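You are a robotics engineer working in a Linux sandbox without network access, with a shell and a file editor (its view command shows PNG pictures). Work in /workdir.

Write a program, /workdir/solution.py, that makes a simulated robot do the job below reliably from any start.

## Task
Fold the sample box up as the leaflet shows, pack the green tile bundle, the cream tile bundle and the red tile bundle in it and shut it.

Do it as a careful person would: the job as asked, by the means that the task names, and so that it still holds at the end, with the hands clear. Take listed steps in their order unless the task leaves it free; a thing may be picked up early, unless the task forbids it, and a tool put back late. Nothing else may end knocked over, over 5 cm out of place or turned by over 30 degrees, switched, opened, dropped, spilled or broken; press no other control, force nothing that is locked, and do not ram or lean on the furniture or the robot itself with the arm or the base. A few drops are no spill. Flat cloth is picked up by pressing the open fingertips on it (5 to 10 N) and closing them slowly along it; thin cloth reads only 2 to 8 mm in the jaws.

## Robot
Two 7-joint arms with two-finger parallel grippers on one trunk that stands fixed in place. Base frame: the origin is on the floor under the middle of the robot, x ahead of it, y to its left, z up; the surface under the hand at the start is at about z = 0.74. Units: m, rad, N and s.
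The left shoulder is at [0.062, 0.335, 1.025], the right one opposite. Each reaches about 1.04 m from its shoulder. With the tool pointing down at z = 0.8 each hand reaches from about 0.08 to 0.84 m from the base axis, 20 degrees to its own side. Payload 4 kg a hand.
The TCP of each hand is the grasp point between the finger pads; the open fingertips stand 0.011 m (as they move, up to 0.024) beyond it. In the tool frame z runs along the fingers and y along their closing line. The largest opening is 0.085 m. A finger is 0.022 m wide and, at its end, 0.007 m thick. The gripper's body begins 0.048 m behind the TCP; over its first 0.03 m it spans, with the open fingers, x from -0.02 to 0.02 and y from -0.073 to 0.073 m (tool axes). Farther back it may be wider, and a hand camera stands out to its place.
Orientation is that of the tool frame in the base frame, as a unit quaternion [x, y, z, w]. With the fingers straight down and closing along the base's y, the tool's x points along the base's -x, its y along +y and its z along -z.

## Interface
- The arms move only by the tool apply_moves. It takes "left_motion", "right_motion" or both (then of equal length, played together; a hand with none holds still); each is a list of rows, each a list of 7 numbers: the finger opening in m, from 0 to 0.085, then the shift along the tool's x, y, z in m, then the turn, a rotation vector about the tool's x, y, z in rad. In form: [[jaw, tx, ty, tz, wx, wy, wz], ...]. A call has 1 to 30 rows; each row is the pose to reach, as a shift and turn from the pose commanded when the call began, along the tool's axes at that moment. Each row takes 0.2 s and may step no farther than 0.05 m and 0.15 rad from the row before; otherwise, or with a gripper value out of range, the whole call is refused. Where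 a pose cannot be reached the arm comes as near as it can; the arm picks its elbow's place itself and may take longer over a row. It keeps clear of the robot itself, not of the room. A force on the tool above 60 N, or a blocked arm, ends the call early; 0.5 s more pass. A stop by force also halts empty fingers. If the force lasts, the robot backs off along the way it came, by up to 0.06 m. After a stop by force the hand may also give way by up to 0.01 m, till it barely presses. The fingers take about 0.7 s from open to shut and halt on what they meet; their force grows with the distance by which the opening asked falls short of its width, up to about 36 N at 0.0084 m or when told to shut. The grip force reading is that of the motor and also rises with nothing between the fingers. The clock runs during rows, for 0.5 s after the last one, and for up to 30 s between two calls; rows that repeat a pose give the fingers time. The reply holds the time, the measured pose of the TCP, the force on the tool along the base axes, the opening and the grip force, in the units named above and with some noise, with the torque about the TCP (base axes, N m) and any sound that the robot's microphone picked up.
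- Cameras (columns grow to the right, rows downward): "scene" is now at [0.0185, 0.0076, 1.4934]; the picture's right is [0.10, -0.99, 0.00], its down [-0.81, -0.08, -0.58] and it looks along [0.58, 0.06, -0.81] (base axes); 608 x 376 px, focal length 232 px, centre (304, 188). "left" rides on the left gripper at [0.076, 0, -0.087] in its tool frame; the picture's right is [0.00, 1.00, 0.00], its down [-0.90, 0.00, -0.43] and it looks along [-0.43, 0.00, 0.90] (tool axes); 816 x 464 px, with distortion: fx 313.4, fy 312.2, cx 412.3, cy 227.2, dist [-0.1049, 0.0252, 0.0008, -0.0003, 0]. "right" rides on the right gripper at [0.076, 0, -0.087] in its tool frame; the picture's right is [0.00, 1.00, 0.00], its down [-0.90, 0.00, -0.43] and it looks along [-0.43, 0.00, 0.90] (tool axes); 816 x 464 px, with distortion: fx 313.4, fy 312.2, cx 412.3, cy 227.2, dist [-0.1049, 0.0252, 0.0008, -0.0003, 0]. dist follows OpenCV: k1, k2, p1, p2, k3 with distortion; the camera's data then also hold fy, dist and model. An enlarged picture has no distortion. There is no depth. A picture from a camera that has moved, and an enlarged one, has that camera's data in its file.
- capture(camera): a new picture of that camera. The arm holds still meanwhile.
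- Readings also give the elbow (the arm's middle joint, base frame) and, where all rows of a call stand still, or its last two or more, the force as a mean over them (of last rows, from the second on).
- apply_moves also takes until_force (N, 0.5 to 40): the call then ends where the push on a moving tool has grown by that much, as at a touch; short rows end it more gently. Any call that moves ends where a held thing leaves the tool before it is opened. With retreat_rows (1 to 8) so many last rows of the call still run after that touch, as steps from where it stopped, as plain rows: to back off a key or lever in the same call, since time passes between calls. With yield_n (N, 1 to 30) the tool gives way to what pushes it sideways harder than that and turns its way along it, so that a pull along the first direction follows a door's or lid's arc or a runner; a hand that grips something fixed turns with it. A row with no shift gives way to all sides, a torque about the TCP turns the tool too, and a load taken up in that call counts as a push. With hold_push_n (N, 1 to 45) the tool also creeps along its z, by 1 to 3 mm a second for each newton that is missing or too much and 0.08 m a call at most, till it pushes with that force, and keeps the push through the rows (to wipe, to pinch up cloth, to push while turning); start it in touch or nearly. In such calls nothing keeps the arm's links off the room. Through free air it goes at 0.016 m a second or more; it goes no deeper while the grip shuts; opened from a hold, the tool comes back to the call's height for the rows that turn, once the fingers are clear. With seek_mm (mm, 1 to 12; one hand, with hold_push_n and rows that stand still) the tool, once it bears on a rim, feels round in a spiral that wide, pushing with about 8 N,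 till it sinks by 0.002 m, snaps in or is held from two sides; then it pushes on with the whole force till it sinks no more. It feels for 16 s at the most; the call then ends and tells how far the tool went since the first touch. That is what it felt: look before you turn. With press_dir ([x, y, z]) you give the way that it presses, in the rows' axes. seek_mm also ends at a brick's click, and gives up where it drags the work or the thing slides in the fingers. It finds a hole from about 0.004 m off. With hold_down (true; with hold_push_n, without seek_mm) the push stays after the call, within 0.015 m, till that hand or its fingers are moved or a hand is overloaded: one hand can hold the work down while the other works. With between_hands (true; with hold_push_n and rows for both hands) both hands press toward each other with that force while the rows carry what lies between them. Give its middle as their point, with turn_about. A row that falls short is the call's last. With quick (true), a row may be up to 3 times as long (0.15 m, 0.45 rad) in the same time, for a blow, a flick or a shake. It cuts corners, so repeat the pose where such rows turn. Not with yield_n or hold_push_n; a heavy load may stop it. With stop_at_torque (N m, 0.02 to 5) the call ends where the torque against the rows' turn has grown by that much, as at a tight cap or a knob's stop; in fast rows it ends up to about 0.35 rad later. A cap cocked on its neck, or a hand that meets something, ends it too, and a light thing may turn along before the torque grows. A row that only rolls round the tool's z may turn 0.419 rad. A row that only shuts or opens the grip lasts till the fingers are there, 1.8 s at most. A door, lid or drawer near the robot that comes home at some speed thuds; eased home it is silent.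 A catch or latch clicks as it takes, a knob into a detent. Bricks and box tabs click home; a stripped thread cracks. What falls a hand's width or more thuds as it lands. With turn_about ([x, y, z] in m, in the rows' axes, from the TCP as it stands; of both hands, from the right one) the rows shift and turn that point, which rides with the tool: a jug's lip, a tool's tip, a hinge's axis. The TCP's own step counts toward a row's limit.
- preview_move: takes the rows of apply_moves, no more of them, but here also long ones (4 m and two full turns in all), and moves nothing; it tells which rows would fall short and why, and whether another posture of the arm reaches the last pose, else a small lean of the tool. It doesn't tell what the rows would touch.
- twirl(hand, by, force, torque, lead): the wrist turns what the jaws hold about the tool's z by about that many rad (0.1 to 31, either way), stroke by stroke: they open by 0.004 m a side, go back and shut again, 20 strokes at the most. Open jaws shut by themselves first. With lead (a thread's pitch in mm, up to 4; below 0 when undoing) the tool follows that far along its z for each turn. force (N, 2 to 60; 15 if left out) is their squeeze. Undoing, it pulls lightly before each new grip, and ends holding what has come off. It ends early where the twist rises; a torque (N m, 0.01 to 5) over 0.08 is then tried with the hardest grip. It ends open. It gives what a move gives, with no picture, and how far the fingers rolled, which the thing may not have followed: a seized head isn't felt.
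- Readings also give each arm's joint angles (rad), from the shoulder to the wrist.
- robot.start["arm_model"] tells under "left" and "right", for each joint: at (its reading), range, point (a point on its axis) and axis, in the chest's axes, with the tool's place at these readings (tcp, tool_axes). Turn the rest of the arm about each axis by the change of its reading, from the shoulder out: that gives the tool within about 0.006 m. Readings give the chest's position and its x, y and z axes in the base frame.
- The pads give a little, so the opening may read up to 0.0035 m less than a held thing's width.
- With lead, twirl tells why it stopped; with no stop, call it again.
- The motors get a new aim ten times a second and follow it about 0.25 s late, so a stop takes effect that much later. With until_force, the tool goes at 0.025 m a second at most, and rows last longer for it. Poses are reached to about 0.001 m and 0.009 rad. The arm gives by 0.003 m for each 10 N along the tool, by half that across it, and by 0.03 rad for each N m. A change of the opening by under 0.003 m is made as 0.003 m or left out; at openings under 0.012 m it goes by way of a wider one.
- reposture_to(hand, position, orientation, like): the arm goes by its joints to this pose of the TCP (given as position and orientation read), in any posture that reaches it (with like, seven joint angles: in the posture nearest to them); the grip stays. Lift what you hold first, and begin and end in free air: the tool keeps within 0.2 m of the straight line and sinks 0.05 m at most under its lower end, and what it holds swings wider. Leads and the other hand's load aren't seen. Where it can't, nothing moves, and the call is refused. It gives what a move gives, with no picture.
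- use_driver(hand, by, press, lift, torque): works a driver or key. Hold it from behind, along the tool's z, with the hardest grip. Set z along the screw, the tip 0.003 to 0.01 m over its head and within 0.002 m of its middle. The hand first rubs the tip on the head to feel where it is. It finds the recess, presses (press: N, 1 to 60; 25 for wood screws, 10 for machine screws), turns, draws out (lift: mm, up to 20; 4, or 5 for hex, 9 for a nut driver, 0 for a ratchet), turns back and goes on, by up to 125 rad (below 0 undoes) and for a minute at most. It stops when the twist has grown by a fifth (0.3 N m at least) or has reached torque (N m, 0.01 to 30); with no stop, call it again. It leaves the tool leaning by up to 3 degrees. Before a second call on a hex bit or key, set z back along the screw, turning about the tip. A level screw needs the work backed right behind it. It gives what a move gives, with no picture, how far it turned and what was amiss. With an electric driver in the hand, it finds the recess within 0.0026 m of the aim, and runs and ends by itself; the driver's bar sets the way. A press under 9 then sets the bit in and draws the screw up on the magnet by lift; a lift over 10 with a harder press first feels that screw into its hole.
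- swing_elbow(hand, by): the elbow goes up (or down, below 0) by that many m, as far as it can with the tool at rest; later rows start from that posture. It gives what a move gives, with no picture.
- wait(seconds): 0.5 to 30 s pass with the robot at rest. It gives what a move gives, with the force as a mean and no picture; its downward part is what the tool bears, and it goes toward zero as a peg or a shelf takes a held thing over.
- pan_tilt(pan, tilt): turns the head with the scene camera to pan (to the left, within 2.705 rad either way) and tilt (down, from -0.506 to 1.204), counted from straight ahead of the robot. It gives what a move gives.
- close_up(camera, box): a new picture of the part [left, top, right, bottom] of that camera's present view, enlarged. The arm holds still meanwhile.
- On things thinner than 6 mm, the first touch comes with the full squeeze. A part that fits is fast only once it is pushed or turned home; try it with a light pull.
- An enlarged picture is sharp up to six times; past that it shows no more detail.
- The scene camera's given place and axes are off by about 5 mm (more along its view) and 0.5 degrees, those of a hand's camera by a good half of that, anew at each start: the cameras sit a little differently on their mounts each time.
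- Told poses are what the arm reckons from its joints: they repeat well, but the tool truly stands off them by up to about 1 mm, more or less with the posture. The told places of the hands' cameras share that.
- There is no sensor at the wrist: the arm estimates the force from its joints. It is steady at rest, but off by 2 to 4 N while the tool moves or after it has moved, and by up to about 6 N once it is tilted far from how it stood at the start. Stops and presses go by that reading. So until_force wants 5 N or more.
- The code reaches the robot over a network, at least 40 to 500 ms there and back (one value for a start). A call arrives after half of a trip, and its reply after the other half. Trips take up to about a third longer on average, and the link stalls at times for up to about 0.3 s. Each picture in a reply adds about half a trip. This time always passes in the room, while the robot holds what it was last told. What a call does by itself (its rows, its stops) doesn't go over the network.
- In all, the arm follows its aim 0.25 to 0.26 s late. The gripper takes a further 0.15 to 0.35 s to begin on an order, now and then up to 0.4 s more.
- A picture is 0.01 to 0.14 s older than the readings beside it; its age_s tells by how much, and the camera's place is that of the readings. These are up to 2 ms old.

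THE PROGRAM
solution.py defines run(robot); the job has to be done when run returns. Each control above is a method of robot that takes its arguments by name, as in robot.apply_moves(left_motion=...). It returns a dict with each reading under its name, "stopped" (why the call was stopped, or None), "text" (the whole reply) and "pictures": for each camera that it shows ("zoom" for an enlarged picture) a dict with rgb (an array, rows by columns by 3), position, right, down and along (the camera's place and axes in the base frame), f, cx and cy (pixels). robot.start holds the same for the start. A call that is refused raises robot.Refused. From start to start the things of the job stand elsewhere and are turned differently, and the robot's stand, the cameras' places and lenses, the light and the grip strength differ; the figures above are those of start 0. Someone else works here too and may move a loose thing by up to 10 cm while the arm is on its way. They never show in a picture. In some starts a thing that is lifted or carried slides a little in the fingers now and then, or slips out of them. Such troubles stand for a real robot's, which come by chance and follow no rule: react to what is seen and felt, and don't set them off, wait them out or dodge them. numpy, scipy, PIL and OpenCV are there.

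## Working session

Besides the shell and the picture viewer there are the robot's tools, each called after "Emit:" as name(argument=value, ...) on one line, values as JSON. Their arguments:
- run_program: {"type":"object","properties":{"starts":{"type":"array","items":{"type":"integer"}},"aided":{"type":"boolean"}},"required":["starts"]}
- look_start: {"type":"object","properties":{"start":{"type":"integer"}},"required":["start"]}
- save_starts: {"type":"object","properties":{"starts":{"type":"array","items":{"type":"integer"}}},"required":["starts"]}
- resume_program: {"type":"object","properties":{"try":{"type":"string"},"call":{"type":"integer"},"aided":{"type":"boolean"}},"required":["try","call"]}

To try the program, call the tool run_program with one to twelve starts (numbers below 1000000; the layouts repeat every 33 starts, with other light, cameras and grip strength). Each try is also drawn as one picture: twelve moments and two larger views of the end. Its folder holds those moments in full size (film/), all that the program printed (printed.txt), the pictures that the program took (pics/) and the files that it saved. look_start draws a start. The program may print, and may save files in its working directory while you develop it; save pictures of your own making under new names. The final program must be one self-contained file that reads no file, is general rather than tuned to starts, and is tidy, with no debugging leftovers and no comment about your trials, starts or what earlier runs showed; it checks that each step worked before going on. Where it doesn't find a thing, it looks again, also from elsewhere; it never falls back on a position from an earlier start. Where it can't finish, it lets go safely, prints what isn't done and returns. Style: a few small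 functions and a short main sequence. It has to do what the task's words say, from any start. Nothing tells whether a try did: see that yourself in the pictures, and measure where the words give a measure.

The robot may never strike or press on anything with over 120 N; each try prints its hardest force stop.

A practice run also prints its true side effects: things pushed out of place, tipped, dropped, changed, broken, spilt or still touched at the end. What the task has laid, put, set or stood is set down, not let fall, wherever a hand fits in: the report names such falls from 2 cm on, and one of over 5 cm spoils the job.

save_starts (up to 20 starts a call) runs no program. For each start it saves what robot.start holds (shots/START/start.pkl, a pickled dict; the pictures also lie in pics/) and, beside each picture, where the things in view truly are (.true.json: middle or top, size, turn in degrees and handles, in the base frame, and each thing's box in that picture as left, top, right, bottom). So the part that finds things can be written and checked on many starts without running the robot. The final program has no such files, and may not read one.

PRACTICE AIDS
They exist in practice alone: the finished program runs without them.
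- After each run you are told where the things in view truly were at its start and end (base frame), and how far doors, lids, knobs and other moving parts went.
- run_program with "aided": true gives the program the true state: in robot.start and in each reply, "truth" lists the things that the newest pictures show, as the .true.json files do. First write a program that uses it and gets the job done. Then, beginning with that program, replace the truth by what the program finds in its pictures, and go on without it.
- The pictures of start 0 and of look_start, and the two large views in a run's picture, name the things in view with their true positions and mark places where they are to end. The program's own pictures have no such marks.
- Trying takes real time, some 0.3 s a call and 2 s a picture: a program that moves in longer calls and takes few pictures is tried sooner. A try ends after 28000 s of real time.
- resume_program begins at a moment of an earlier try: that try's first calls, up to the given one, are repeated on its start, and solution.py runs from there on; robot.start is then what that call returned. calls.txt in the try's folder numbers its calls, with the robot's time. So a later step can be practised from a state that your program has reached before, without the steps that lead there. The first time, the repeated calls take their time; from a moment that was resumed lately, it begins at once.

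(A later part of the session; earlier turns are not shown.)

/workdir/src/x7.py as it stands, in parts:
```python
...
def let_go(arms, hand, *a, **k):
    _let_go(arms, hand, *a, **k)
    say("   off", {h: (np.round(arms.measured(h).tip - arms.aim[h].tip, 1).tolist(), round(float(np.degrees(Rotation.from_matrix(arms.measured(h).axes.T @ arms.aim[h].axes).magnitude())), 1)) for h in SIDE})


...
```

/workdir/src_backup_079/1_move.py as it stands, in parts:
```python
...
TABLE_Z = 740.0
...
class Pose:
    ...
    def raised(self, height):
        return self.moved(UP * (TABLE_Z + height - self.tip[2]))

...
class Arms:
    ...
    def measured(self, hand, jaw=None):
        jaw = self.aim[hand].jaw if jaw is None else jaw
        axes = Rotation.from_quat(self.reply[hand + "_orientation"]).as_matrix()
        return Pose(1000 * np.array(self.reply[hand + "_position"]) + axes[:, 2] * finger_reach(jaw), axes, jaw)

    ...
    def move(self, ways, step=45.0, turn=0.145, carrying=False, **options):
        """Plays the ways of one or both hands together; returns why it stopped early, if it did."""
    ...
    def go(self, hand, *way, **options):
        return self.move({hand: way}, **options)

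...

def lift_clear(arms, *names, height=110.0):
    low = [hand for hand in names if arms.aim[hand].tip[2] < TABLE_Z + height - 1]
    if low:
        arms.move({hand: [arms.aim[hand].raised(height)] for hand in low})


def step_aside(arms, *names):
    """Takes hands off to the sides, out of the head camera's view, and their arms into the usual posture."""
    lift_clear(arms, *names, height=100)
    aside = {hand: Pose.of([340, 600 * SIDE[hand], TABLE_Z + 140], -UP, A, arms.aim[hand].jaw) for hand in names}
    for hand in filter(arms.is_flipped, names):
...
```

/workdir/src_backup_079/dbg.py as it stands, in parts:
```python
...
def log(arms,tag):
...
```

```bash
cd /workdir && cat src/4_fold.py
```

```text
# ---------------------------------------------------------------- Folding the tray


def ramp(box, out, edge, angle):
    """A slanting finger whose flank carries a panel's edge, and whose tip pushes the panel once that is steep."""
    slant, lean = (0.42, 0.42) if out @ A < 0 else (0.2, 0.62)
    along = unit(-slant * out - lean * B - UP)
    flank = unit(-out - along * np.dot(-out, along))
    tip = edge - 16 * rising(out, max(angle, 90 - np.degrees(np.arctan(slant)))) - 2.5 * rising(out, angle)
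    return box.pose(tip - 11 * flank, along, A)


def side_ramp(box, side, angle):
    out = side * A
    return ramp(box, out, out * SIDE_HINGE + 50 * B + HALF * UP + WALL * rising(out, angle), angle)


def start_far_side(arms, box):
    """Holds the far side down and lifts the rest of the blank, so that the far side stays raised a little.

    It is held near its front end, so that the blank can rock instead of bending the back wall.
    """
    front, back = hands(box)

    def lifting(angle):
        hinge = A * SIDE_HINGE + 50 * B + HALF * UP + 2 * SIDE_HINGE * rising(-A, angle)
        return ramp(box, -A, hinge + WALL * rising(-A, 1.27 * angle), 1.27 * angle)

    press(arms, front, box, (104, -46, 2 * HALF), camera=unit(A - 0.5 * B))
    ready = lifting(0).moved(box.axes @ (-16 * A))
    arms.go(back, ready.raised(100), ready)
    box = box.shifted(A * (feel(arms, back, lifting(0).moved(box.axes @ (-6 * A)), box.axes @ A, 26) - 3.5))
    arms.go(back, *map(lifting, np.arange(2.5, 56, 2.5)))
    log(arms, "up")
    arms.wait(4)
    arms.go(back, *map(lifting, np.arange(52, 7, -4)), lifting(4).moved(box.axes @ (-8 * A)),
            ready.moved(box.axes @ (-6 * A)))
    release(arms, front)
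    log(arms, "far side started")
    return box


def fold_side(arms, box, side):
    """Folds a side far over and holds it there a while, since card springs back by about two fifths."""
    back = hands(box)[1]
    start, over = (0, 158) if side < 0 else (14, 162)
    first = side_ramp(box, side, start)
    ready = first.moved(box.axes @ (20 * side * A))
    if side > 0:
        arms.go(back, ready.raised(110), ready.raised(30))
    arms.go(back, ready)
    if side < 0:
        box = box.shifted(A * (feel(arms, back, first.moved(box.axes @ (-6 * A)), box.axes @ A, 28) - 3.5))
    arms.go(back, side_ramp(box, side, start), step=6)
    arms.go(back, *[side_ramp(box, side, angle) for angle in np.linspace(start + 4, over, 36)])
    log(arms, "over")
    arms.wait(12)
    arms.go(back, *[side_ramp(box, side, angle) for angle in range(150, 69, -10)],
            side_ramp(box, side, 70).moved(box.axes @ (6 * side * A)))
    lift_clear(arms, back)
    log(arms, "side")
    return box


def fold_sides(arms, box):
    """Stands both sides up; returns the box's place as the finger felt it."""
    front = hands(box)[0]
    box = start_far_side(arms, box)
    press(arms, front, box, (0, -50, 2 * HALF), camera=unit(A - 0.5 * B))
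    box = fold_side(arms, box, -1)
    fold_side(arms, box, 1)
    release(arms, front, 110)
    arms.go(front, box.pose([0, -160, 110]))
    return box


def side_grip(box, side, angle=90.0):
    up = rising(side * A, angle)
    return box.pose(side * SIDE_HINGE * A + 50 * B + 18 * up, unit(-0.25 * B - up), B)


def hold_side(arms, box, side):
    """Takes a side between the fingers, which keeps it upright and holds the box."""
    back = hands(box)[1]
    grip = side_grip(box, side)
    pinch(arms, back, grip.opened(44).raised(100), grip, "side")
    arms.go(back, grip.moved(-2 * UP))


def fold_ear(arms, box, side, end):
    """Pushes an ear at the front (-1) or back (1) round past its place."""
    hand = hands(box)[end > 0]
    out, ahead = side * A, end * B

    def pushing(angle, away=0.0):
        along = ahead * cos(angle) - out * sin(angle)
        normal = out * cos(angle) + ahead * sin(angle)
        half = 11 * abs(normal @ A) + 10 * abs(normal @ B) + HALF
        hinge = out * SIDE_HINGE + ahead * EAR_HINGE
        return box.pose(hinge + 38 * along + (half + away) * normal + 18 * UP, unit(-0.35 * ahead - UP), A)

    arms.go(hand, pushing(-35, 8).raised(100), pushing(-35, 8))
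    arms.go(hand, *map(pushing, np.linspace(-25, 150, 17)))
    arms.wait(10)
    strain = np.linalg.norm(np.subtract(arms.reply["left_force"], arms.reply["right_force"])[:2])
    log(arms, f"ear over {strain:.0f}")
    arms.go(hand, *map(pushing, range(135, 79, -15)), pushing(70, 6))
    lift_clear(arms, hand, height=100)
    log(arms, "ear")
    if strain > 18:
        raise Trouble("an ear is caught and does not turn in")


def fold_front_ears(arms, box):
    """Turns both front ears in; the near side stays held."""
    hold_side(arms, box, 1)
    fold_ear(arms, box, 1, -1)
    let_go(arms, hands(box)[1])
    hold_side(arms, box, -1)
    fold_ear(arms, box, -1, -1)


def scooping(box, end, length, angle, lift=0.0, a=0.0):
    """A flat-lying finger under the free edge of the panels that reach out from one end of the floor."""
    out = end * B
    along, top = -rising(out, 30), rising(out, 120)
    edge = a * A + out * END_HINGE + lift * UP + length * rising(out, angle)
    return box.pose(edge - 17 * rising(out, max(angle, 30)) + 7 * along - 12.5 * top, along, A)


def get_under(arms, box, end, length, held, height, a):
    """One hand lifts the box till the other gets under an end of it, and sets it down; False if the box slips."""
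    hand, holder = hands(box)[::-1] if end > 0 else hands(box)
    arms.go(holder, held, held.moved(height * UP), step=8)
    log(arms, f"lifted {arms.width(holder):.1f}")
    if arms.width(holder) > 1:
        under = scooping(box, end, length, 0, 44, a)
        ready = under.moved(box.axes @ (45 * end * B))
        arms.go(hand, ready.raised(110), ready)
        arms.go(hand, under, step=10)
        lifts = np.linspace(44, -2, 16)
        angles = np.degrees(np.arcsin((44 - lifts) / length))
        lowering = {holder: [held.moved(np.interp(lift, [-2, 44], [-2, height]) * UP) for lift in lifts],
                    hand: [scooping(box, end, length, angle, lift, a) for angle, lift in zip(angles, lifts)]}
        if not arms.move(lowering, until_force=20) and arms.width(holder) > 1:
            return True
        log(arms, f"slipped {arms.width(holder):.1f}")
        arms.go(hand, ready, step=10)
    let_go(arms, holder)
    return False


def swing_up(arms, box, end, length, held, height, a, take_hold):
    """Swings an end of the box up with one hand; the other holds the box, and takes hold anew after a slip."""
    for _ in range(4):
        if get_under(arms, box, end, length, held, height, a):
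            break
        take_hold()
    else:
        raise Trouble("the box keeps slipping from the fingers")
    log(arms, "lowered")
    arms.go(hands(box)[end > 0], *[scooping(box, end, length, angle, 0, a * min(1, (86 - angle) / 40))
                                   for angle in np.linspace(np.degrees(np.arcsin(46 / length)), 86, 24)])
    log(arms, "raised")


def straddling(box, inner, tilt, jaw):
    """The hand leaning back over the front wall, with its inner fingertip at a point (b, z)."""
    across = B * cos(tilt) + UP * sin(tilt)
    return box.pose(np.r_[0, inner] - across * jaw / 2, B * sin(tilt) - UP * cos(tilt), A, jaw)


def roll_over(arms, box):
    """One finger backs the front wall while the other rolls the inner wall over the ears and down."""
    front = hands(box)[0]
    arms.go(front, *[straddling(box, (-89 + 34 * sin(a), 54 + 23 * cos(a)), 58 - a / 6, min(47, 15 + 0.7 * a))
                     for a in range(0, 91, 15)], step=4)
    log(arms, "top")
    for droop in range(10, 61, 10):
        reach = np.interp(droop, [20, 60], [26, 42])
        inner = (np.array([0, -79.6, 52.5]) + reach * rising(B, -droop) + HALF * rising(B, 90 - droop))[1:]
        tilt = np.interp(droop, [0, 60], [42, 0])
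        arms.go(front, straddling(box, inner, tilt, (inner[0] + 87.9) / cos(tilt)), step=4)
    log(arms, "drooped")


def lock_front(arms, box):
    """Rocks the inner wall up against the front wall and presses its tabs into their slots, till they click."""
    front = hands(box)[0]
    for jaw, z, tilt in ((30, 7, 0), (26, 7, 0), (22, 7.5, 1), (18, 8.5, 3), (14, 9.5, 5), (11, 10, 7)):
        arms.go(front, straddling(box, (jaw - 87.9, z), tilt, jaw), step=4)
    for _ in range(6):
        for tilt in (8, 0):
            arms.go(front, *[straddling(box, (-82.9, 9), tilt, 0)] * 4)
        log(arms, f"squeezed {arms.width(front):.1f}")
        if arms.width(front) < 11:
            break
    else:
        raise Trouble("the inner wall does not come up against the front wall")
    let_go(arms, front, 40, 72)
    log(arms, "free")
    press(arms, front, box, (0, -82, WALL + 2 * HALF), depth=13)
    log(arms, "pressed")
    release(arms, front, 72)
    if not arms.clicks:
        raise Trouble("the front wall's tabs have not clicked into their slots")


def fold_front(arms, box):
    swing_up(arms, box, -1, 106.5, side_grip(box, -1, 82), 64, -45, lambda: hold_side(arms, box, -1))
    arms.go(hands(box)[1], side_grip(box, -1).moved(-2 * UP), turn=0.06)
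    roll_over(arms, box)
    lock_front(arms, box)


def start_back_ear(arms, box, side):
    """One finger holds the back wall flat while the other brings an ear in over that wall's edge."""
    back = hands(box)[1]
    out = side * A

    def closing(jaw):
        return box.pose(33 * out + 125 * B + HALF * UP + jaw / 2 * rising(out, 12), rising(out, -78), B, jaw)

    ready = closing(OPEN).moved(12 * UP)
    arms.go(back, *[ready.raised(100)] * 3, ready)
    arms.go(back, closing(OPEN), *map(closing, range(81, 18, -4)), step=4)
    arms.wait(3)
    log(arms, "ear started")
    let_go(arms, back, 70)
    log(arms, "ear left")


def fold_back(arms, box):
    """Holds the box by its front wall, turns the back ears in and raises the back wall with the lid."""
    front, back = hands(box)
    hold = box.pose([0, -83, 20])

    def take_hold():
        pinch(arms, front, hold.opened(40).raised(72), hold, "front wall", 9.6)

    take_hold()
    let_go(arms, back)
    start_back_ear(arms, box, 1)
    start_back_ear(arms, box, -1)
    fold_ear(arms, box, 1, 1)
    fold_ear(arms, box, -1, 1)
    length = WALL + LID + FLAP
    swing_up(arms, box, 1, length, hold, 60, 0, take_hold)
    arms.go(back, *[scooping(box, 1, length, angle) for angle in (90, 93, 95)])
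    arms.wait(10)
    arms.go(back, *[scooping(box, 1, length, angle) for angle in range(90, 29, -4)], scooping(box, 1, length + 43, 25))
    log(arms, "back wall")


# ---------------------------------------------------------------- Folding and shutting the lid


def on_lid(slope, distance):
    """The point at a distance from the lid's hinge on its middle line, when back wall and lid rise at one slope."""
    return END_HINGE * B + HALF * UP + (WALL + distance) * rising(B, slope)


def wing_way(side, slope, angle):
    return side * A * cos(angle) + rising(B, slope + 90) * sin(angle)


def twist(arms, hand, what, there, back):
    """Pinches a panel of the lid, turns it through some grips, and eases it back through others."""
    pinch(arms, hand, there[0].opened(OPEN).back(100), there[0], what)
    arms.go(hand, *there)
    arms.wait(3)
    free = back[-1].opened(26)
    arms.go(hand, *back, free, free, free, free, free.back(100))
    log(arms, what)


def crease_wing(arms, box, side):
    def grip(angle):
        out = wing_way(side, LID_REST, angle)
        return box.pose(on_lid(LID_REST, 127) + side * WING_HINGE * A + 30 * out, -rising(B, LID_REST), side * out)

    twist(arms, hands(box)[1], "wing", [*map(grip, np.linspace(0, 90, 13))], [*map(grip, np.linspace(85, 55, 5))])


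def crease_flap(arms, box):
    """Folds the flap and lays the lid down with it. The flap is left springy: it is what keeps the lid shut."""
    def grip(slope, angle):
        out = rising(B, slope + angle)
        return box.pose(on_lid(slope, LID) + 18 * out, -out, A)

    twist(arms, hands(box)[1], "flap", [grip(*step) for step in np.linspace((LID_REST, 0), (0, 100), 15)],
          [grip(0, angle) for angle in np.linspace(95, 60, 5)])


def overfold_wing(arms, box, side):
    """Presses a wing over onto the lid, so that it stands upright by itself afterwards."""
    back = hands(box)[1]
    out = side * A

    def pushing(angle):
        edge = on_lid(0, 95) + out * WING_HINGE + (WING - 2) * rising(out, angle)
        return box.pose(edge - 14 * rising(out, max(angle, 90)) + 11 * out, unit(-0.15 * B - UP), A)

    ready = pushing(40).moved(box.axes @ (12 * out))
    arms.go(back, ready.raised(100), ready)
    arms.go(back, *map(pushing, np.linspace(44, 160, 28)))
    log(arms, "over")
    arms.wait(12)
    arms.go(back, *map(pushing, range(150, 69, -10)), pushing(70).moved(box.axes @ (6 * out)))
    lift_clear(arms, back)
    log(arms, "wing")


def fold_lid_edges(arms, box):
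    front = hands(box)[0]
    crease_wing(arms, box, 1)
    crease_wing(arms, box, -1)
    crease_flap(arms, box)
    let_go(arms, front)
    press(arms, front, box, on_lid(0, 14) + 4 * UP, along=unit(0.55 * B - UP), depth=10)
    overfold_wing(arms, box, 1)
    overfold_wing(arms, box, -1)
    release(arms, front, 110)


def touching(box, spot, normal):
    """The front hand, lying low, with its fingertips on a face."""
    along, top = -rising(-B, 35), rising(-B, 125)
    return box.pose(spot + 6.5 * abs(normal @ top) * normal, along, A)


def front_stop(box):
    return touching(box, 45 * UP - (END_HINGE + HALF) * B, -B)


def flap_push(box, lid, angle):
    normal = rising(B, lid + angle)
    hinge = on_lid(90, 0) + LID * rising(B, 90 + lid)
    spot = hinge + np.interp(angle, [60, 100], [30, 24]) * rising(B, 90 + lid + angle)
    return touching(box, spot + HALF * normal, normal)


def lid_push(box, lid, wall=90.0, distance=60.0, jaw=72.0):
    """One finger on the lid; as the lid comes down, the other one comes to stand behind the back wall."""
    normal = rising(B, wall + lid - 90)
    spot = on_lid(wall, 0) + distance * rising(B, wall + lid) + HALF * normal
    span = spot - (on_lid(wall, 0) + HALF * B - 12 * UP)
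    slope = max(30, np.degrees(np.arctan2(-span[1], span[2])))
    top, jaw = rising(B, slope + 90), min(jaw, np.linalg.norm(span))
    return box.pose(spot + max(0, -6.5 * normal @ top) * normal - jaw / 2 * top, -rising(B, slope), A, jaw)


def raise_lid(arms, box):
    """Lifts the lid by a wing, so that it stays high enough for a finger to get under it."""
    back = hands(box)[1]
    side = 1 if box.origin[0] < 460 else -1

    def grip(slope):
        along, out = rising(B, slope), wing_way(side, slope, 95)
        return box.pose(on_lid(slope, 85) + side * WING_HINGE * A + 22 * out, -along * cos(42) - out * sin(42), out)

    pinch(arms, back, grip(0).opened(36).raised(120), grip(0), "wing")
    arms.go(back, *map(grip, range(4, 81, 4)))
    arms.wait(10)
    free = grip(32).opened(24)
    arms.go(back, *map(grip, range(76, 31, -4)), free, free, free, free, free.moved(90 * UP))
    log(arms, "lid raised")


def swing_lid_over(arms, box):
    """Pushes the lid up and over till the wings have started down between the sides."""
    back = hands(box)[1]
    ready = scooping(box, 1, 275, 9)
    arms.go(back, ready.raised(260), ready, *[scooping(box, 1, 216, angle) for angle in range(12, 77, 4)])
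    log(arms, "lid up")
    arms.go(back, *[lid_push(box, 0, *step) for step in np.linspace((79, 140, 0), (90, 60, 72), 9)],
            *[lid_push(box, lid) for lid in range(3, 58, 3)])
    log(arms, "lid over")


def tuck_flap(arms, box):
    """Bends the flap back with one hand while the other lowers the lid, till the flap is behind the front wall."""
    front, back = hands(box)
    arms.go(front, front_stop(box).back(15), flap_push(box, 64, 40).back(30))
    arms.go(back, *[lid_push(box, lid) for lid in (60, 63, 66)])
    arms.go(front, *[flap_push(box, 64, angle) for angle in np.linspace(45, 116, 16)])
    log(arms, "flap bent")
    arms.move({back: [lid_push(box, lid) for lid in (69, 72, 75, 77, 79, 81, 82)],
               front: [flap_push(box, lid, 116) for lid in (67, 70, 72, 74, 75, 76, 77)]})
    log(arms, "flap in")
    arms.go(front, *[flap_push(box, 77, angle) for angle in (108, 100, 92)], flap_push(box, 76, 80).back(15),
            front_stop(box).back(15), front_stop(box))


def press_lid_home(arms, box):
    """Presses the lid level; if something holds it up, eases it back and returns False."""
    back = hands(box)[1]
    for lids in ((83, 85), (87, 89, 91, 93)):
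        arms.go(back, *[lid_push(box, lid) for lid in lids])
        log(arms, f"lid {lids[-1]} short {arms.measured(back).tip[2] - arms.aim[back].tip[2]:.1f}")
        if arms.measured(back).tip[2] - arms.aim[back].tip[2] > 4.5:
            arms.go(back, *[lid_push(box, lid) for lid in range(lids[-1], 56, -3)])
            return False
    arms.wait(10)
    return True


def shut_lid(arms, box):
    front, back = hands(box)
    arms.go(front, front_stop(box).back(20).raised(110), front_stop(box).back(20))
    arms.go(front, front_stop(box), step=8)
    raise_lid(arms, box)
    swing_lid_over(arms, box)
    for _ in range(3):
        tuck_flap(arms, box)
        if press_lid_home(arms, box):
            break
    else:
        raise Trouble("the lid does not go down")
    arms.go(back, arms.aim[back].moved(box.axes @ (4 * B + 20 * UP)), step=4)
    arms.go(front, front_stop(box).back(60))
    step_aside(arms, *SIDE)
    log(arms, f"shut, slope {lid_slope(arms.look('scene'), box)}")
    if lid_slope(arms.look("scene"), box) > 10:
        raise Trouble("the lid has not stayed shut")


# ---------------------------------------------------------------- The job


def give_up(arms):
    """Sets down or lets go of whatever the hands hold and lifts them clear."""
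    for hand in SIDE:
        try:
            if arms.aim[hand].jaw < TILE - 5 < arms.width(hand):
                set_down(arms, hand, arms.aim[hand].raised(GRIP_HEIGHT))
            else:
                let_go(arms, hand, max(30.0, arms.aim[hand].jaw), 280)
        except (Trouble, arms.robot.Refused) as trouble:
            print(f"The {hand} hand could not be taken clear: {trouble}")


def run(robot):
    arms = Arms(robot)
    left_to_do = ["folding the box", "packing the tile bundles", "shutting the lid"]
    try:
        table = Table(arms)
        box = fold_sides(arms, lay_out_blank(arms, table))
        fold_front_ears(arms, box)
        fold_front(arms, box)
        fold_back(arms, box)
        fold_lid_edges(arms, box)
        left_to_do.pop(0)
        pack_tiles(arms, table, box)
        left_to_do.pop(0)
        shut_lid(arms, box)
        print("The box is folded, packed and shut.")
    except (Trouble, robot.Refused) as trouble:
        give_up(arms)
        print(f"Stopped because {trouble}. Not done: {', '.join(left_to_do)}.")
```

```bash
cd /workdir && cat src/3_tiles.py; cat src/x7.py; cat src/dbg.py
```

```text
# ---------------------------------------------------------------- Tiles


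def tile_grip(hand, place, box=None):
    """The open hand round a tile; it leans back as far as it must to reach it."""
    spot = np.array([*place[:2], TABLE_Z])
    outwards = unit((spot - SHOULDER[hand]) * [1, 1, 0])
    ways = [np.array([np.cos(turn), np.sin(turn), 0]) for turn in place[2] + np.pi / 2 * np.arange(4)]
    if box and in_tray(box, place):
        from_middle = spot - box.origin
        ways = sorted(ways, key=lambda way: -abs(way @ from_middle))[:2]
        spot[2] += 2 * HALF
    ahead = max(ways, key=lambda way: way @ outwards)
    for lean in range(0, 46, 5):
        tip = spot + max(GRIP_HEIGHT, 2 + 11 * sin(lean)) * UP
        grip = Pose.of(tip, ahead * sin(lean) - UP * cos(lean), ahead, GRIP_JAW).opened(74)
        if max(stretch(hand, grip), stretch(hand, grip.back(90))) < -10:
            break
    return grip


def in_tray(box, place):
    return max(abs(box.local([*place[:2], 0])[:2])) < 75


def hover_over_tile(arms, table, colour, box):
    """Brings a hand over a tile and looks at it from there till it lies right under it; returns that hand."""
    for _ in range(7):
        guess = table.tiles[colour]
        hand = "left" if guess[1] > 0 else "right"
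        if box and in_tray(box, guess):
            hand = min(SIDE, key=lambda name: np.linalg.norm(arms.aim[name].tip[:2] - guess[:2]))
        other, = set(SIDE) - {hand}
        if abs(arms.aim[other].tip[1]) < 590:
            step_aside(arms, other)
        if arms.is_flipped(hand):
            step_aside(arms, hand)
        above = tile_grip(hand, guess, box).back(90)
        arms.go(hand, above.raised(100), above)
        place, clearness = fit_tile(arms.look(hand), colour, guess)
        log(arms, f"{colour} {place} {clearness:.2f}")
        if clearness < 0.1 or table.nearest_other(colour, place) < 30:
            table.survey([colour])
            continue
        table.tiles[colour] = place
        if np.linalg.norm(place[:2] - guess[:2]) < 20:
            return hand
    raise Trouble(f"can't get a good look at the {colour} tile bundle")


def grasp_tile(arms, hand, grip):
    """Takes a tile by two opposite sides; if that fails, the hand goes back up, open."""
    arms.go(hand, grip.back(70), grip.back(25))
    if not arms.go(hand, grip, until_force=12):
        arms.go(hand, grip.opened(56), *[grip.opened(GRIP_JAW)] * 4)
        log(arms, f"grasped {arms.width(hand):.1f}")
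        if abs(arms.width(hand) - TILE + 1) < 4:
            return True
    arms.go(hand, *[arms.aim[hand].opened(grip.jaw)] * 3, grip.back(90))
    return False


def set_down(arms, hand, goal):
    """Lowers a held tile till it stands, lets go of it and rises."""
    arms.go(hand, goal.moved(-2 * UP), step=2.5, until_force=10, carrying=True)
    log(arms, f"set down {arms.width(hand):.1f} z {arms.measured(hand).tip[2]:.1f}")
    free = arms.measured(hand)
    arms.go(hand, *[Pose(free.tip + UP, free.axes, TILE + 10)] * 4)
    lift_clear(arms, hand, height=100)


def carry_tile(arms, hand, goal, box):
    """Carries a tile low over the table, and higher over the box, and sets it down; returns where it was left."""
    start = arms.aim[hand]

    def at(share):
        tip = start.tip + share * (goal.tip - start.tip)
        lift = np.interp(outside_box(box, tip), [50, 90], [64, 26]) if box else 26
        return Pose(tip + lift * UP, goal.axes, goal.jaw)

    way = [at(share) for share in np.linspace(0, 1, 2 + int(np.linalg.norm(goal.tip - start.tip) / 25))]
    if arms.go(hand, Pose(way[0].tip, start.axes, start.jaw), *way, goal.moved(24 * UP), step=26, carrying=True):
        log(arms, f"carry stopped {arms.width(hand):.1f}")
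        arms.wait(1)
        goal = arms.aim[hand].moved(UP * (goal.tip[2] - arms.aim[hand].tip[2]))
    if arms.width(hand) > TILE - 5:
        set_down(arms, hand, goal)
    else:
        lift_clear(arms, hand, height=100)
    return np.array([*goal.tip[:2], np.arctan2(goal.axes[1, 1], goal.axes[0, 1])])


def move_tile(arms, table, colour, is_placed, destination, box=None):
    """Moves a tile till it is seen to lie well; destination gives the hand's pose for setting it down."""
    for _ in range(12):
        hand = hover_over_tile(arms, table, colour, box)
        if is_placed(table.tiles[colour]):
            return
        grip = tile_grip(hand, table.tiles[colour], box)
        goal = destination(hand, grip.opened(GRIP_JAW))
        if grasp_tile(arms, hand, grip):
            table.tiles[colour] = carry_tile(arms, hand, goal, box)
    raise Trouble(f"the {colour} tile bundle could not be moved")


def parking(table, colour, hand, grip, room):
    """The grip at a free spot that has enough room; a near one that is easy to reach is best."""
    def effort(spot):
        above = Pose([*spot, TABLE_Z + 180], TOOL_DOWN, 0)
        return np.linalg.norm(spot - grip.tip[:2]) + 10 * max(0, stretch(hand, above))

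    spots = [np.array([x, y * SIDE[hand]]) for x in np.arange(table.edge + 70, 830, 15) for y in range(200, 560, 15)]
    for spot in sorted(spots, key=effort):
        if table.map.is_flat(spot) and table.nearest_other(colour, spot) > 105 and room(spot) > 15:
            return Pose([*spot, grip.tip[2]], grip.axes, grip.jaw)
    raise Trouble(f"there is no free spot for the {colour} tile bundle")


def work_room(box, spot):
    """How far a tile at a spot is outside the room that the hands need round the box."""
    a, b, _ = box.local([*spot[:2], 0])
    return min(outside_blank(box, spot) - 68, max(abs(a) - 112, abs(b - 75) - 475))


def outside_box(box, spot):
    """How far a spot is outside the folded box with its lid laid back."""
    a, b, _ = box.local([*spot[:2], 0])
    return max(abs(a) - 83, abs(b - 121) - 209)


def outside_blank(box, spot):
    return -cv2.pointPolygonTest(OUTLINE[:, :2].astype(np.float32), box.local([*spot[:2], 0])[:2].tolist(), True)


def slide_room(box, spot):
    """How far a tile at a spot is outside the room that the blank and the fingers at its corners need."""
    a, b, _ = box.local([*spot[:2], 0])
    from_fingers = min(np.hypot(abs(a) - 101, b + 168), np.hypot(abs(a) - 96, b - 320))
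    return min(outside_blank(box, spot) - 48, from_fingers - 80)


def clear_tiles(arms, table, path):
    """Parks the tiles that lie on the blank's path or in the hands' way; returns whether there were any."""
    def room(spot):
        return min(work_room(path[-1], spot), *[slide_room(box, spot) for box in path])

    in_the_way = [colour for colour in TILES if room(table.tiles[colour]) < 0]
    for colour in in_the_way:
        move_tile(arms, table, colour, lambda place: room(place) > 0,
                  lambda hand, grip: parking(table, colour, hand, grip, room))
    return bool(in_the_way)


def pack_tile(arms, table, box, colour):
    """Packs a tile: two lie side by side and the third behind them, clear of where the wings and flap come down."""
    def is_packed(place):
        a, b, _ = box.local([*place[:2], 0])
        turn = place[2] - box.place[2]
        return max(abs(a), abs(b - 7)) + TILE / 2 * (abs(np.cos(turn)) + abs(np.sin(turn))) < 72

    def destination(hand, grip):
        if grip.axes[2, 2] > -0.999:
            return parking(table, colour, hand, grip, lambda spot: outside_box(box, spot) - 75)
        crosswise = B if hand == hands(box)[0] else -B
        spot, camera = {"green": ((30, -22), A), "cream": ((-30, -22), A), "red": ((0, 41), crosswise)}[colour]
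        return box.pose([*spot, GRIP_HEIGHT + 2 * HALF], camera=camera, jaw=grip.jaw)

    move_tile(arms, table, colour, is_packed, destination, box)


def pack_tiles(arms, table, box):
    table.survey(TILES)
    for colour in TILES:
        pack_tile(arms, table, box, colour)
    step_aside(arms, *SIDE)


# ---------------------------------------------------------------- Bringing the blank to the table's edge


def corner_fingers(box, sides, edge, gap, lift, depth=0.7):
    """A fingertip in a corner at each end of the blank, on its far (1) or near (-1) side."""
    poses = {}
    for hand, side, (a, b), end in zip(hands(box), sides, ((85.5, -153), (80, 305)), (-1, 1)):
        lean = 16 if side > 0 else 0
        spot = np.array([side * (a + lean / 20 + gap), b + end * gap, 6.5 * sin(lean) + lift])
        spot[2] += np.interp(box.point(spot)[0] - edge, [20, 35], [1.3, -depth])
        poses[hand] = box.pose(spot, A * sin(lean) - UP * cos(lean), -end * B)
    return poses


def next_slide(box, goal, edge):
    """Where to slide the blank next, and from which sides: away from the back, square to the edge, up to the edge."""
    turn = abs(goal.place[2] - box.place[2])
    if turn < 0.05 and abs(goal.place[1] - box.place[1]) < 15:
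        return goal, (1, 1) if box.place[0] > goal.place[0] - 10 else (-1, -1)
    front_x, middle_x, lid_x = box.point([(-85, -153, 0), (0, 70, 0), (-80, 305, 0)])[:, 0]
    spare = min(front_x, lid_x) - edge - 50
    if spare > 30:
        return box.shifted(-spare * A), (1, 1)
    x = max(goal.place[0] + 20, middle_x - 90 * turn)
    return Frame(x, *goal.place[1:]), (1, -1) if front_x > lid_x else (-1, 1)


def between(start, goal):
    return [Frame(*(start.place + share * (goal.place - start.place))) for share in np.linspace(0, 1, 11)]


def slide_path(box, goal, edge):
    path = [box]
    while not np.allclose(path[-1].place, goal.place) and len(path) < 50:
        path += between(path[-1], next_slide(path[-1], goal, edge)[0])
    return path + [goal]


def slide_blank(arms, start, goal, sides, edge, depth):
    """Pushes the blank along with two fingertips that aim a depth below the table top, so as not to ride over it."""
    def through(*places, **options):
        poses = [corner_fingers(box, sides, edge, gap, lift, depth) for box, gap, lift in places]
        arms.move({hand: [pose[hand] for pose in poses] for hand in SIDE}, **options)

    through((start, 15, 90), (start, 15, 9))
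    through((start, 15, 0), (start, 0, 0), step=6)
    through(*[(box, 0, 0) for box in between(start, goal)], step=8)
    through((goal, 6, 1), (goal, 8, 70), step=25)
    log(arms, f"slid {sides} {goal.place}")


def look_at_blank(arms, table, guess, sides):
    """Looks at both ends of the blank, and at the table's edge, with the hands; returns the blank's place or None."""
    lift_clear(arms, *SIDE)
    above = corner_fingers(guess, sides, table.edge, 15, 125)
    arms.move({hand: [pose.moved(max(0, 360 - pose.tip[0]) * A)] for hand, pose in above.items()})
    pictures = [arms.look(hand) for hand in SIDE]
    table.note_edge(pictures)
    box, share = fit_blank(pictures, guess)
    log(arms, f"blank {box.place[:2]} {np.degrees(box.place[2]):.1f} {share:.2f} edge {table.edges}")
    return box if share > 0.6 and np.linalg.norm(box.origin - guess.origin) < 45 else None


def work_place(edge, lid_side):
    """Where the box is folded: just inside the table's edge, or a little over it where that is very far."""
    return Frame(edge + np.interp(edge, [545, 585], [90, 55]), -70 * lid_side, np.pi / 2 * lid_side)


def lay_out_blank(arms, table):
    """Lays the blank along the table's edge with one side over it, so that a finger can get under that side."""
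    box = reached = None
    for attempt in range(16):
        box = box or table.survey(TILES, blank_wanted=True)
        goal = reached or work_place(table.edge, box.lid_side)
        if clear_tiles(arms, table, slide_path(box, goal, table.edge)):
            box = None
            continue
        box = look_at_blank(arms, table, box, next_slide(box, goal, table.edge)[1])
        if box and reached and np.all(abs(box.place - reached.place) < [9, 9, 0.025]):
            return reached
        reached = None
        if box:
            goal = work_place(table.edge, box.lid_side)
            target, sides = next_slide(box, goal, table.edge)
            slide_blank(arms, box, target, sides, table.edge, np.interp(attempt, [4, 9], [0.7, 2.7]))
            box, reached = target, goal if target is goal else None
    raise Trouble("the flat box could not be brought to the table's edge")


_let_go = let_go
def let_go(arms, hand, *a, **k):
    _let_go(arms, hand, *a, **k)
    say("   off", {h: (np.round(arms.measured(h).tip - arms.aim[h].tip, 1).tolist(), round(float(np.degrees(Rotation.from_matrix(arms.measured(h).axes.T @ arms.aim[h].axes).magnitude())), 1)) for h in SIDE})


def run(robot):
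    arms = Arms(robot)
    for hand in SIDE:
        arms.aim[hand] = arms.measured(hand, 0.0)
    tip = arms.aim["right"].tip
    box = Frame(tip[0] + 81.5, 70, -np.pi / 2)
    arms.aim["right"] = side_grip(box, -1).moved(-2 * UP)
    say("box", box.place, tip)
    try:
        fold_front(arms, box)
        fold_back(arms, box)
        print("front and back done")
    except Trouble as trouble:
        print("trouble", trouble)


np.set_printoptions(precision=1, suppress=True, linewidth=200)
SH={'right side':'RS','left side':'LS','front wall':'FW','wall top':'WT','inner wall':'IW','back wall':'BW','lid':'LID','lid flap':'FL','right lid wing':'RW','left lid wing':'LW','right front ear':'RFE','left front ear':'LFE','right back ear':'RBE','left back ear':'LBE'}
LAST={}
def truth(r): return {t['name'].replace('sample box ',''):t for t in r.get('truth',[])}
def notes(r):
    keys=('time_s','left_','right_','chest','head','left joints','right joints')
    return ' | '.join(l for l in r['text'].split('\n') if not l.startswith(keys))
LOGF=[]
def say(*a):
    if not LOGF: LOGF.append(open('log.txt','w'))
    print(*a,file=LOGF[0],flush=True)
def log(arms,tag):
    r=arms.reply
    if not tag:
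        for h in SIDE:
            j=np.array(r[h+'_joint angles'])
            if (j[1]<0.25 or j[5]<0.12 or abs(j[4])>1.5 or max(abs(j[[0,2,4,6]]))>2.7) and np.abs(j-LAST.get(h,9)).max()>0.3: LAST[h]=j; say('   J',round(r['time_s']),h,np.round(j,2).tolist(),arms.aim[h].tip.astype(int))
    if tag is False:
        if 'heard' in r['text']: say('   ~',round(r['time_s']),notes(r)[:100])
        return
    if tag is None: say('   !',round(r['time_s']),notes(r)[:200]); return
    T=truth(r); s=f"{r['time_s']:.0f} {tag}:"
    for k,t in sorted(T.items()):
        if 'now' in t and abs(t['now']-LAST.get(k,0))>1.6: s+=f" {SH[k]}={t['now']:.0f}"; LAST[k]=t['now']
    if 'sample box' in T:
        b=T['sample box']; p=np.array([1000*b['centre'][0],1000*b['centre'][1],(b['yaw']+270)%360-180,b['tilt']])
        if np.abs(p-LAST.get('box',0)).max()>1.4: s+=f" @{p.astype(int)}"; LAST['box']=p
    for n in TILES:
        if n+' tile bundle' in T:
            p=1000*np.array(T[n+' tile bundle']['centre'])
            if np.abs(p-LAST.get(n,0)).max()>3: s+=f" {n}@{p.astype(int)}"; LAST[n]=p
    F=[np.linalg.norm(r[h+'_force']) for h in SIDE]
    if max(F)>7: s+=f" F{F[0]:.0f}/{F[1]:.0f}"
    say(s)

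import pickle
def _look(self,camera):
    r=self.robot.capture(camera=camera); pic=r['pictures'][camera]
    try:
        with open(f"look_{self.reply['time_s']:06.1f}_{camera}.pkl",'wb') as f: pickle.dump((dict(pic),r.get('truth')),f)
    except Exception as e: say('no dump',e)
    return pic
Arms.look=_look
```

```bash
cd /workdir && cat runs/085_start33/log.txt | head -60; ls runs/085_start33; tail -30 runs/085_start33/calls.txt | cut -c1-200
```

```text
box [422.   70.   -1.6] [340.5  20.6 757.9]
204 lifted 2.7: LBE=-18 LFE=86 LS=89 RBE=-21 RFE=87 RS=70 @[423  69 -90  12] green@[548 461 749] cream@[664 295 749]
   ! 212 stopped in row 13 (right hand): the force on the tool changed by as much as was asked; the commanded pose now lies on the row's line, as far along as the tool got
212 slipped 2.7: FW=7 IW=7 RS=82 WT=9 @[423  60 -91   0]
   off {'left': ([1.0, 0.2, 0.6], 0.3), 'right': ([-1.5, -6.7, 1.1], 0.5)}
222 pinched side 2.7: FW=-0 IW=2 RS=90 WT=3 @[421  57 -91   0]
226 lifted 2.7: RS=64 @[417  57 -90  18]
   J 233 right [0.8, 0.6, -0.05, 2.17, -0.3, 0.11, -2.11] [338  19 755]
233 lowered: FW=13 IW=7 RS=82 WT=10 @[421  57 -91   0] F3/8
239 raised: FW=74 IW=5 LFE=88 WT=8 @[423  56 -91   0]
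244 top: FW=90 IW=12 LFE=90 RFE=90 RS=90 WT=66 F8/6
253 drooped: IW=59 WT=98 @[421  59 -90   0]
264 squeezed 9.5: IW=108 WT=72 @[420  64 -89   0] F10/7
   off {'left': ([0.5, 0.6, 0.3], 0.1), 'right': ([-2.5, -6.0, 2.7], 0.6)}
267 free: IW=101 WT=78 @[420  59 -90   0]
   ~ 271 heard: click, click
271 pressed: IW=98 WT=81 F15/6
279 pinched front wall 9.5: @[421  64 -89   0] F11/9
   off {'left': ([0.2, 0.7, 1.4], 0.3), 'right': ([-0.8, -6.9, 1.5], 0.5)}
292 ear started: LBE=45 @[422  70 -90   0]
   off {'left': ([0.6, 0.3, 1.3], 0.2), 'right': ([-1.9, -7.7, 0.8], 0.7)}
295 ear left: LBE=23
306 ear started: RBE=41
   off {'left': ([0.5, 0.5, 1.3], 0.2), 'right': ([-1.2, -6.8, 2.0], 0.4)}
309 ear left: RBE=20
328 ear over 2: LBE=135
330 ear: LBE=80
   J 332 right [0.31, 0.63, -0.46, 2.33, -0.04, 0.03, -0.64] [298 -30 758]
347 ear over 3: RBE=139
350 ear: RBE=82
352 lifted 9.5: BW=-2
361 lowered: LID=5 F10/5
366 raised: BW=0 LID=21
383 back wall:
calls.txt
film
film.png
log.txt
printed.txt
solution.py
120 280.6 s apply_moves
121 281.7 s apply_moves
122 284.1 s apply_moves
123 288.6 s apply_moves
124 292.3 s wait
125 294.2 s apply_moves
126 295.3 s apply_moves
127 297.8 s apply_moves
128 302.3 s apply_moves
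129 306.0 s wait
130 308.1 s apply_moves
131 309.2 s apply_moves
132 312.7 s apply_moves
133 316.9 s apply_moves
134 327.6 s wait
135 329.3 s apply_moves
136 330.4 s apply_moves
137 332.4 s apply_moves
138 336.6 s apply_moves
139 347.2 s wait
140 348.9 s apply_moves
141 350.0 s apply_moves
142 352.5 s apply_moves
143 355.4 s apply_moves
144 357.1 s apply_moves
145 361.0 s apply_moves
146 366.5 s apply_moves
147 367.8 s apply_moves
148 378.5 s wait
149 383.0 s apply_moves
```

```bash
cd /workdir && cat src/2_see.py
```

```text
# ---------------------------------------------------------------- Seeing


def project(picture, points):
    """Pixels of points given in mm, and whether the picture shows them."""
    q = (points / 1000 - picture["position"]) @ np.array([picture["right"], picture["down"], picture["along"]]).T
    depth = np.maximum(q[..., 2], 1e-3)
    x, y = q[..., 0] / depth, q[..., 1] / depth
    r = np.minimum(x * x + y * y, 4.0)
    if picture.get("dist") is not None:
        k1, k2, p1, p2, k3 = picture["dist"]
        gain = 1 + k1 * r + k2 * r ** 2 + k3 * r ** 3
        x, y = x * gain + 2 * p1 * x * y + p2 * (r + 2 * x * x), y * gain + p1 * (r + 2 * y * y) + 2 * p2 * x * y
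    u, v = picture["f"] * x + picture["cx"] - 0.5, picture.get("fy", picture["f"]) * y + picture["cy"] - 0.5
    height, width = picture["rgb"].shape[:2]
    return u, v, (r < 4) & (u > 1) & (u < width - 2) & (v > 1) & (v < height - 2)


def colours(picture, points):
    """Brightness, warmth and redness (as logarithms) at a grid of points; NaN where they are not seen."""
    u, v, seen = project(picture, points)
    rgb = cv2.remap(picture["rgb"].astype(np.float32), u.astype(np.float32), v.astype(np.float32), cv2.INTER_LINEAR)
    red, green, blue = np.moveaxis(np.log(rgb + 12), -1, 0)
    return np.where(seen[..., None], np.stack([green, (red + green) / 2 - blue, red - green], -1), np.nan)


def grid(xs, ys, z=0.0):
    return np.stack([*np.meshgrid(xs, ys, indexing="ij"), np.full((len(xs), len(ys)), TABLE_Z + z)], -1)


def contrast(picture, points, normals, weights, depth):
    """How much more of a colour there is just inside points of an outline than just outside."""
    steps = np.array([-1, -0.66, -0.33, 0.33, 0.66, 1])[:, None, None] * depth
    values = colours(picture, points + steps * normals) @ weights
    return values[:3].mean(0) - values[3:].mean(0)


def best_place(score, place, steps):
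    """Climbs from a place (x, y, heading) to where a score is highest."""
    place, steps = np.array(place, float), np.array(steps, float)
    moves = np.vstack([np.zeros(3), np.eye(3), -np.eye(3)])
    for _ in range(80):
        best = np.argmax([score(place + move * steps) for move in moves])
        place += moves[best] * steps
        steps /= 2 if best == 0 else 1
        if steps[0] < 0.2:
            break
    return place


def rim(corners, spacing):
    """Points along a polygon that runs anticlockwise, with their outward normals."""
    points, normals = [], []
    for start, end in zip(corners, np.roll(corners, -1, 0)):
        count = int(np.linalg.norm(end - start) / spacing)
        points += [start + (end - start) * k / (count + 1) for k in range(1, count + 1)]
        normals += [np.cross(unit(end - start), UP)] * count
    return np.array(points), np.array(normals)


def spot_blank(picture, edge):
    """Where the flat blank's shape best matches the card's colour."""
    xs, ys = np.arange(-100, 1300, 6.0), np.arange(-760, 760, 6.0)
    warmth = colours(picture, grid(xs, ys)) @ CARD
    table = np.nanpercentile(warmth[np.ix_((xs > edge + 30) & (xs < edge + 400), abs(ys) < 550)], 35)
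    card = np.nan_to_num(np.clip(warmth - table, 0, 0.3)).astype(np.float32)
    found = []
    for heading in np.radians(np.arange(1.5, 360, 3)):
        shape = np.zeros((129, 129), np.float32)
        cv2.fillPoly(shape, [np.round(Frame(0, 0, heading).point(OUTLINE)[:, 1::-1] / 6 + 64).astype(np.int32)], 1)
        border = cv2.dilate(shape, np.ones((9, 9))) - shape
        match = cv2.matchTemplate(card, shape / shape.sum() - border / border.sum(), cv2.TM_CCORR)
        _, score, _, (j, i) = cv2.minMaxLoc(match)
        found.append((score, xs[i + 64], ys[j + 64], (heading + np.pi) % (2 * np.pi) - np.pi))
    return Frame(*max(found)[1:])


def fit_blank(pictures, guess):
    """Fits the blank's outline to pictures; returns its place and the share of the outline that shows an edge."""
    points, normals = rim(OUTLINE, 6)

    def edges(place, depth):
        box = Frame(*place)
        found = [contrast(picture, box.point(points), normals @ box.axes.T, CARD, depth) for picture in pictures]
        return np.clip(np.concatenate(found), -0.05, 0.3)

    place = guess.place
    for depth in (30, 12, 5):
        place = best_place(lambda p: np.nansum(edges(p, depth)), place, (depth / 3, depth / 3, depth / 600))
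    seen = edges(place, 6)
    return Frame(*place), np.sum(seen > 0.08) / max(40, np.sum(np.isfinite(seen)))


def table_edge(pictures):
    """The x at which the bright table top ends towards the robot, or None."""
    xs = np.arange(250, 620, 1.0)
    light = np.hstack([colours(picture, grid(xs, np.arange(-480, 480, 8.0)))[..., 0] for picture in pictures])
    drop = light[8:] - light[:-8]
    known = np.isfinite(drop).sum(1)
    share = np.sum(drop > 0.15, 1) / np.maximum(known, 20)
    rows = np.flatnonzero(share > 0.5)
    return xs[rows[-1]] + 1 if len(rows) else None


class TableMap:
    """The table top as a picture shows it, in colours counted from those of the bare wood."""

    def __init__(self, picture, edge):
        self.picture = picture
        self.xs, self.ys = np.arange(edge - 60, max(1020, edge + 520), 4.0), np.arange(-680, 680, 4.0)
        tones = colours(picture, grid(self.xs, self.ys, TILE_HEIGHT))
        self.tones = np.nan_to_num(tones - np.nanmedian(tones[20:100, 40:-40], (0, 1)), nan=-2)
        light, warmth, redness = np.moveaxis(cv2.blur(self.tones, (3, 3)), -1, 0)
        self.level = ((-0.3 < light) & (light < 0.17) & (warmth > -0.13) & (abs(redness - 0.05) < 0.15)).astype(float)

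    def is_flat(self, spot):
        """Whether there is nothing but wood or flat card round a spot."""
        return self.level[np.ix_(abs(self.xs - spot[0]) < 55, abs(self.ys - spot[1]) < 55)].mean() > 0.97

    def spot_tile(self, colour):
        """The place of the patch of a tile's colour that stands out most from the wood or card round it, or None."""
        ring = np.zeros((33, 33))
        cv2.circle(ring, (16, 16), 13, 1, 4)
        ring /= ring.sum()
        share = cv2.filter2D(self.level, -1, ring, borderType=cv2.BORDER_CONSTANT)
        value = np.clip(self.tones @ TILES[colour], -0.3, 0.5)
        around = cv2.filter2D(value * self.level, -1, ring) / np.maximum(share, 0.1)
        around += 3 * cv2.filter2D(np.maximum(value, 0) * (1 - self.level) * (self.tones[..., 0] > 0), -1, ring)
        score = (cv2.blur(value, (11, 11)) - around) * np.clip((share - 0.45) / 0.3, 0, 1)
        found = []
        while len(found) < 5 and score.max() > 0.07:
            i, j = np.unravel_index(np.argmax(score), score.shape)
            place, clearness = fit_tile(self.picture, colour, (self.xs[i], self.ys[j]), 24)
            found.append((score[i, j] + 2 * clearness, *place))
            score[max(0, i - 12):i + 13, max(0, j - 12):j + 13] = 0
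        return np.array(max(found)[1:]) if found and max(found)[0] > 0.32 else None


def fit_tile(picture, colour, guess, span=40):
    """Fits a tile's outline near a guess; returns its place (x, y, turn) and the contrast of its two weakest sides."""
    points, normals = rim(np.array([(1, -1, 0), (1, 1, 0), (-1, 1, 0), (-1, -1, 0)]) * TILE / 2, 3)
    beside_label = abs(points).min(1, initial=99, where=[True, True, False]) > 11
    points, normals = points[beside_label], normals[beside_label]

    def sides(place, depth):
        turn = Rotation.from_rotvec(place[2] * UP)
        outline, out = turn.apply(points) + [*place[:2], TABLE_Z], turn.apply(normals)
        flank_seen = np.sum(out * (1000 * np.array(picture["position"]) - outline), 1) > 0
        outline[:, 2] += TILE_HEIGHT * ~(flank_seen & (colour != "cream"))
        edges = np.nan_to_num(contrast(picture, outline, out, TILES[colour], depth))
        return np.clip(edges, -0.05, 0.4).reshape(4, -1).mean(1)

    offsets, turns = np.arange(-span, span + 1, 8), np.radians(range(0, 90, 18))
    place = max(([guess[0] + x, guess[1] + y, turn] for x in offsets for y in offsets for turn in turns),
                key=lambda p: sides(p, 12).sum())
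    for depth in (8, 3):
        place = best_place(lambda p: sides(p, depth).sum(), place, (2, 2, 0.08))
    return place, np.sort(sides(place, 6))[:2].mean()


def lid_slope(picture, box):
    """How much farther the lid's far edge seems to lie at the front than at its hinge; a shut lid shows none."""
    across = np.arange(40.0, 220.0)
    points = box.point([[(a, b, WALL + 2 * HALF) for a in across] for b in (-60, -50, -40, 40, 50, 60)])
    warmth = (colours(picture, points) @ CARD).reshape(2, 3, -1).mean(1)
    card = warmth > np.nanmedian(warmth[1, -60:]) + 0.12
    front, rear = [across[row].max(initial=0) for row in card]
    return front - rear if rear else np.inf


class Table:
    """What has been seen of the table: its front edge, its free room and the tiles' places."""

    def __init__(self, arms):
        self.arms, self.edges, self.map, self.tiles = arms, [], None, {}
        arms.robot.pan_tilt(pan=0.0, tilt=0.92)

    @property
    def edge(self):
        return np.median(self.edges)

    def note_edge(self, pictures):
        """Adds a sighting of the edge; later ones count only where they roughly agree with the first."""
        edge = table_edge(pictures)
        if edge and (not self.edges or abs(edge - self.edges[0]) < 30):
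            self.edges.append(edge)

    def nearest_other(self, colour, spot):
        return min(np.linalg.norm(place[:2] - spot[:2]) for name, place in self.tiles.items() if name != colour)

    def views(self):
        """Pictures of the table: from the head and, as long as more are wanted, from above with each hand."""
        step_aside(self.arms, *SIDE)
        yield self.arms.look("scene")
        for hand, side in SIDE.items():
            for x, y, slant in ((540, 380, 0), (660, 380, 0.5), (660, 120, 0.5), (540, 120, 0)):
                self.arms.go(hand, Pose.of([x, side * y, TABLE_Z + 250], [slant, 0, -1], A, OPEN))
                yield self.arms.look(hand)
            step_aside(self.arms, hand)

    def survey(self, colours_wanted, blank_wanted=False):
        """Looks till the things wanted are found; returns the blank's place if that is among them."""
        missing, box, self.map = list(colours_wanted), None, None
        for picture in self.views():
            if not self.edges:
                self.note_edge([picture])
            if not self.edges:
                continue
            seen = TableMap(picture, self.edge)
            self.map = self.map or seen
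            for colour in list(missing):
                place = seen.spot_tile(colour)
                if place is not None:
                    missing.remove(colour)
                    if colour not in self.tiles or np.linalg.norm(place[:2] - self.tiles[colour][:2]) > 30:
                        self.tiles[colour] = place
            if blank_wanted and box is None:
                fitted, share = fit_blank([picture], spot_blank(picture, self.edge))
                box = fitted if share > 0.6 else None
            log(self.arms, f"survey edge {self.edge} {box and box.place} {self.tiles}")
            if not missing and (box or not blank_wanted):
                return box
        raise Trouble("can't find the " + (f"{missing[0]} tile bundle" if missing else "flat box"))
```

```bash
cd /workdir && python - <<'E'
import re
p='src/1_move.py'; s=open(p).read()
s=s.replace('''def lift_clear(arms, *names, height=110.0):
    low = [hand for hand in names if arms.aim[hand].tip[2] < TABLE_Z + height - 1]
    if low:
        arms.move({hand: [arms.aim[hand].raised(height)] for hand in low})
''','''def lift_clear(arms, *names, height=110.0):
    """Lifts hands into free air, where it shows whether a stop has shifted their aims."""
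    low = [hand for hand in names if arms.aim[hand].tip[2] < TABLE_Z + height - 1]
    if low:
        arms.move({hand: [arms.aim[hand].raised(height)] for hand in low})
    for hand in low:
        if np.linalg.norm(arms.measured(hand).tip - arms.aim[hand].tip) > 3:
            log(arms, f"resync {hand} {arms.measured(hand).tip - arms.aim[hand].tip}")
            arms.aim[hand] = arms.measured(hand)
''')
open(p,'w').write(s)
p='src/4_fold.py'; s=open(p).read()
s=s.replace('''        arms.go(hand, ready, step=10)
    let_go(arms, holder)
''','''        arms.go(hand, ready, step=10)
        lift_clear(arms, hand)
    let_go(arms, holder)
''')
open(p,'w').write(s)
E
./build.sh x7.py
```

```text
1350 ../solution.py
```

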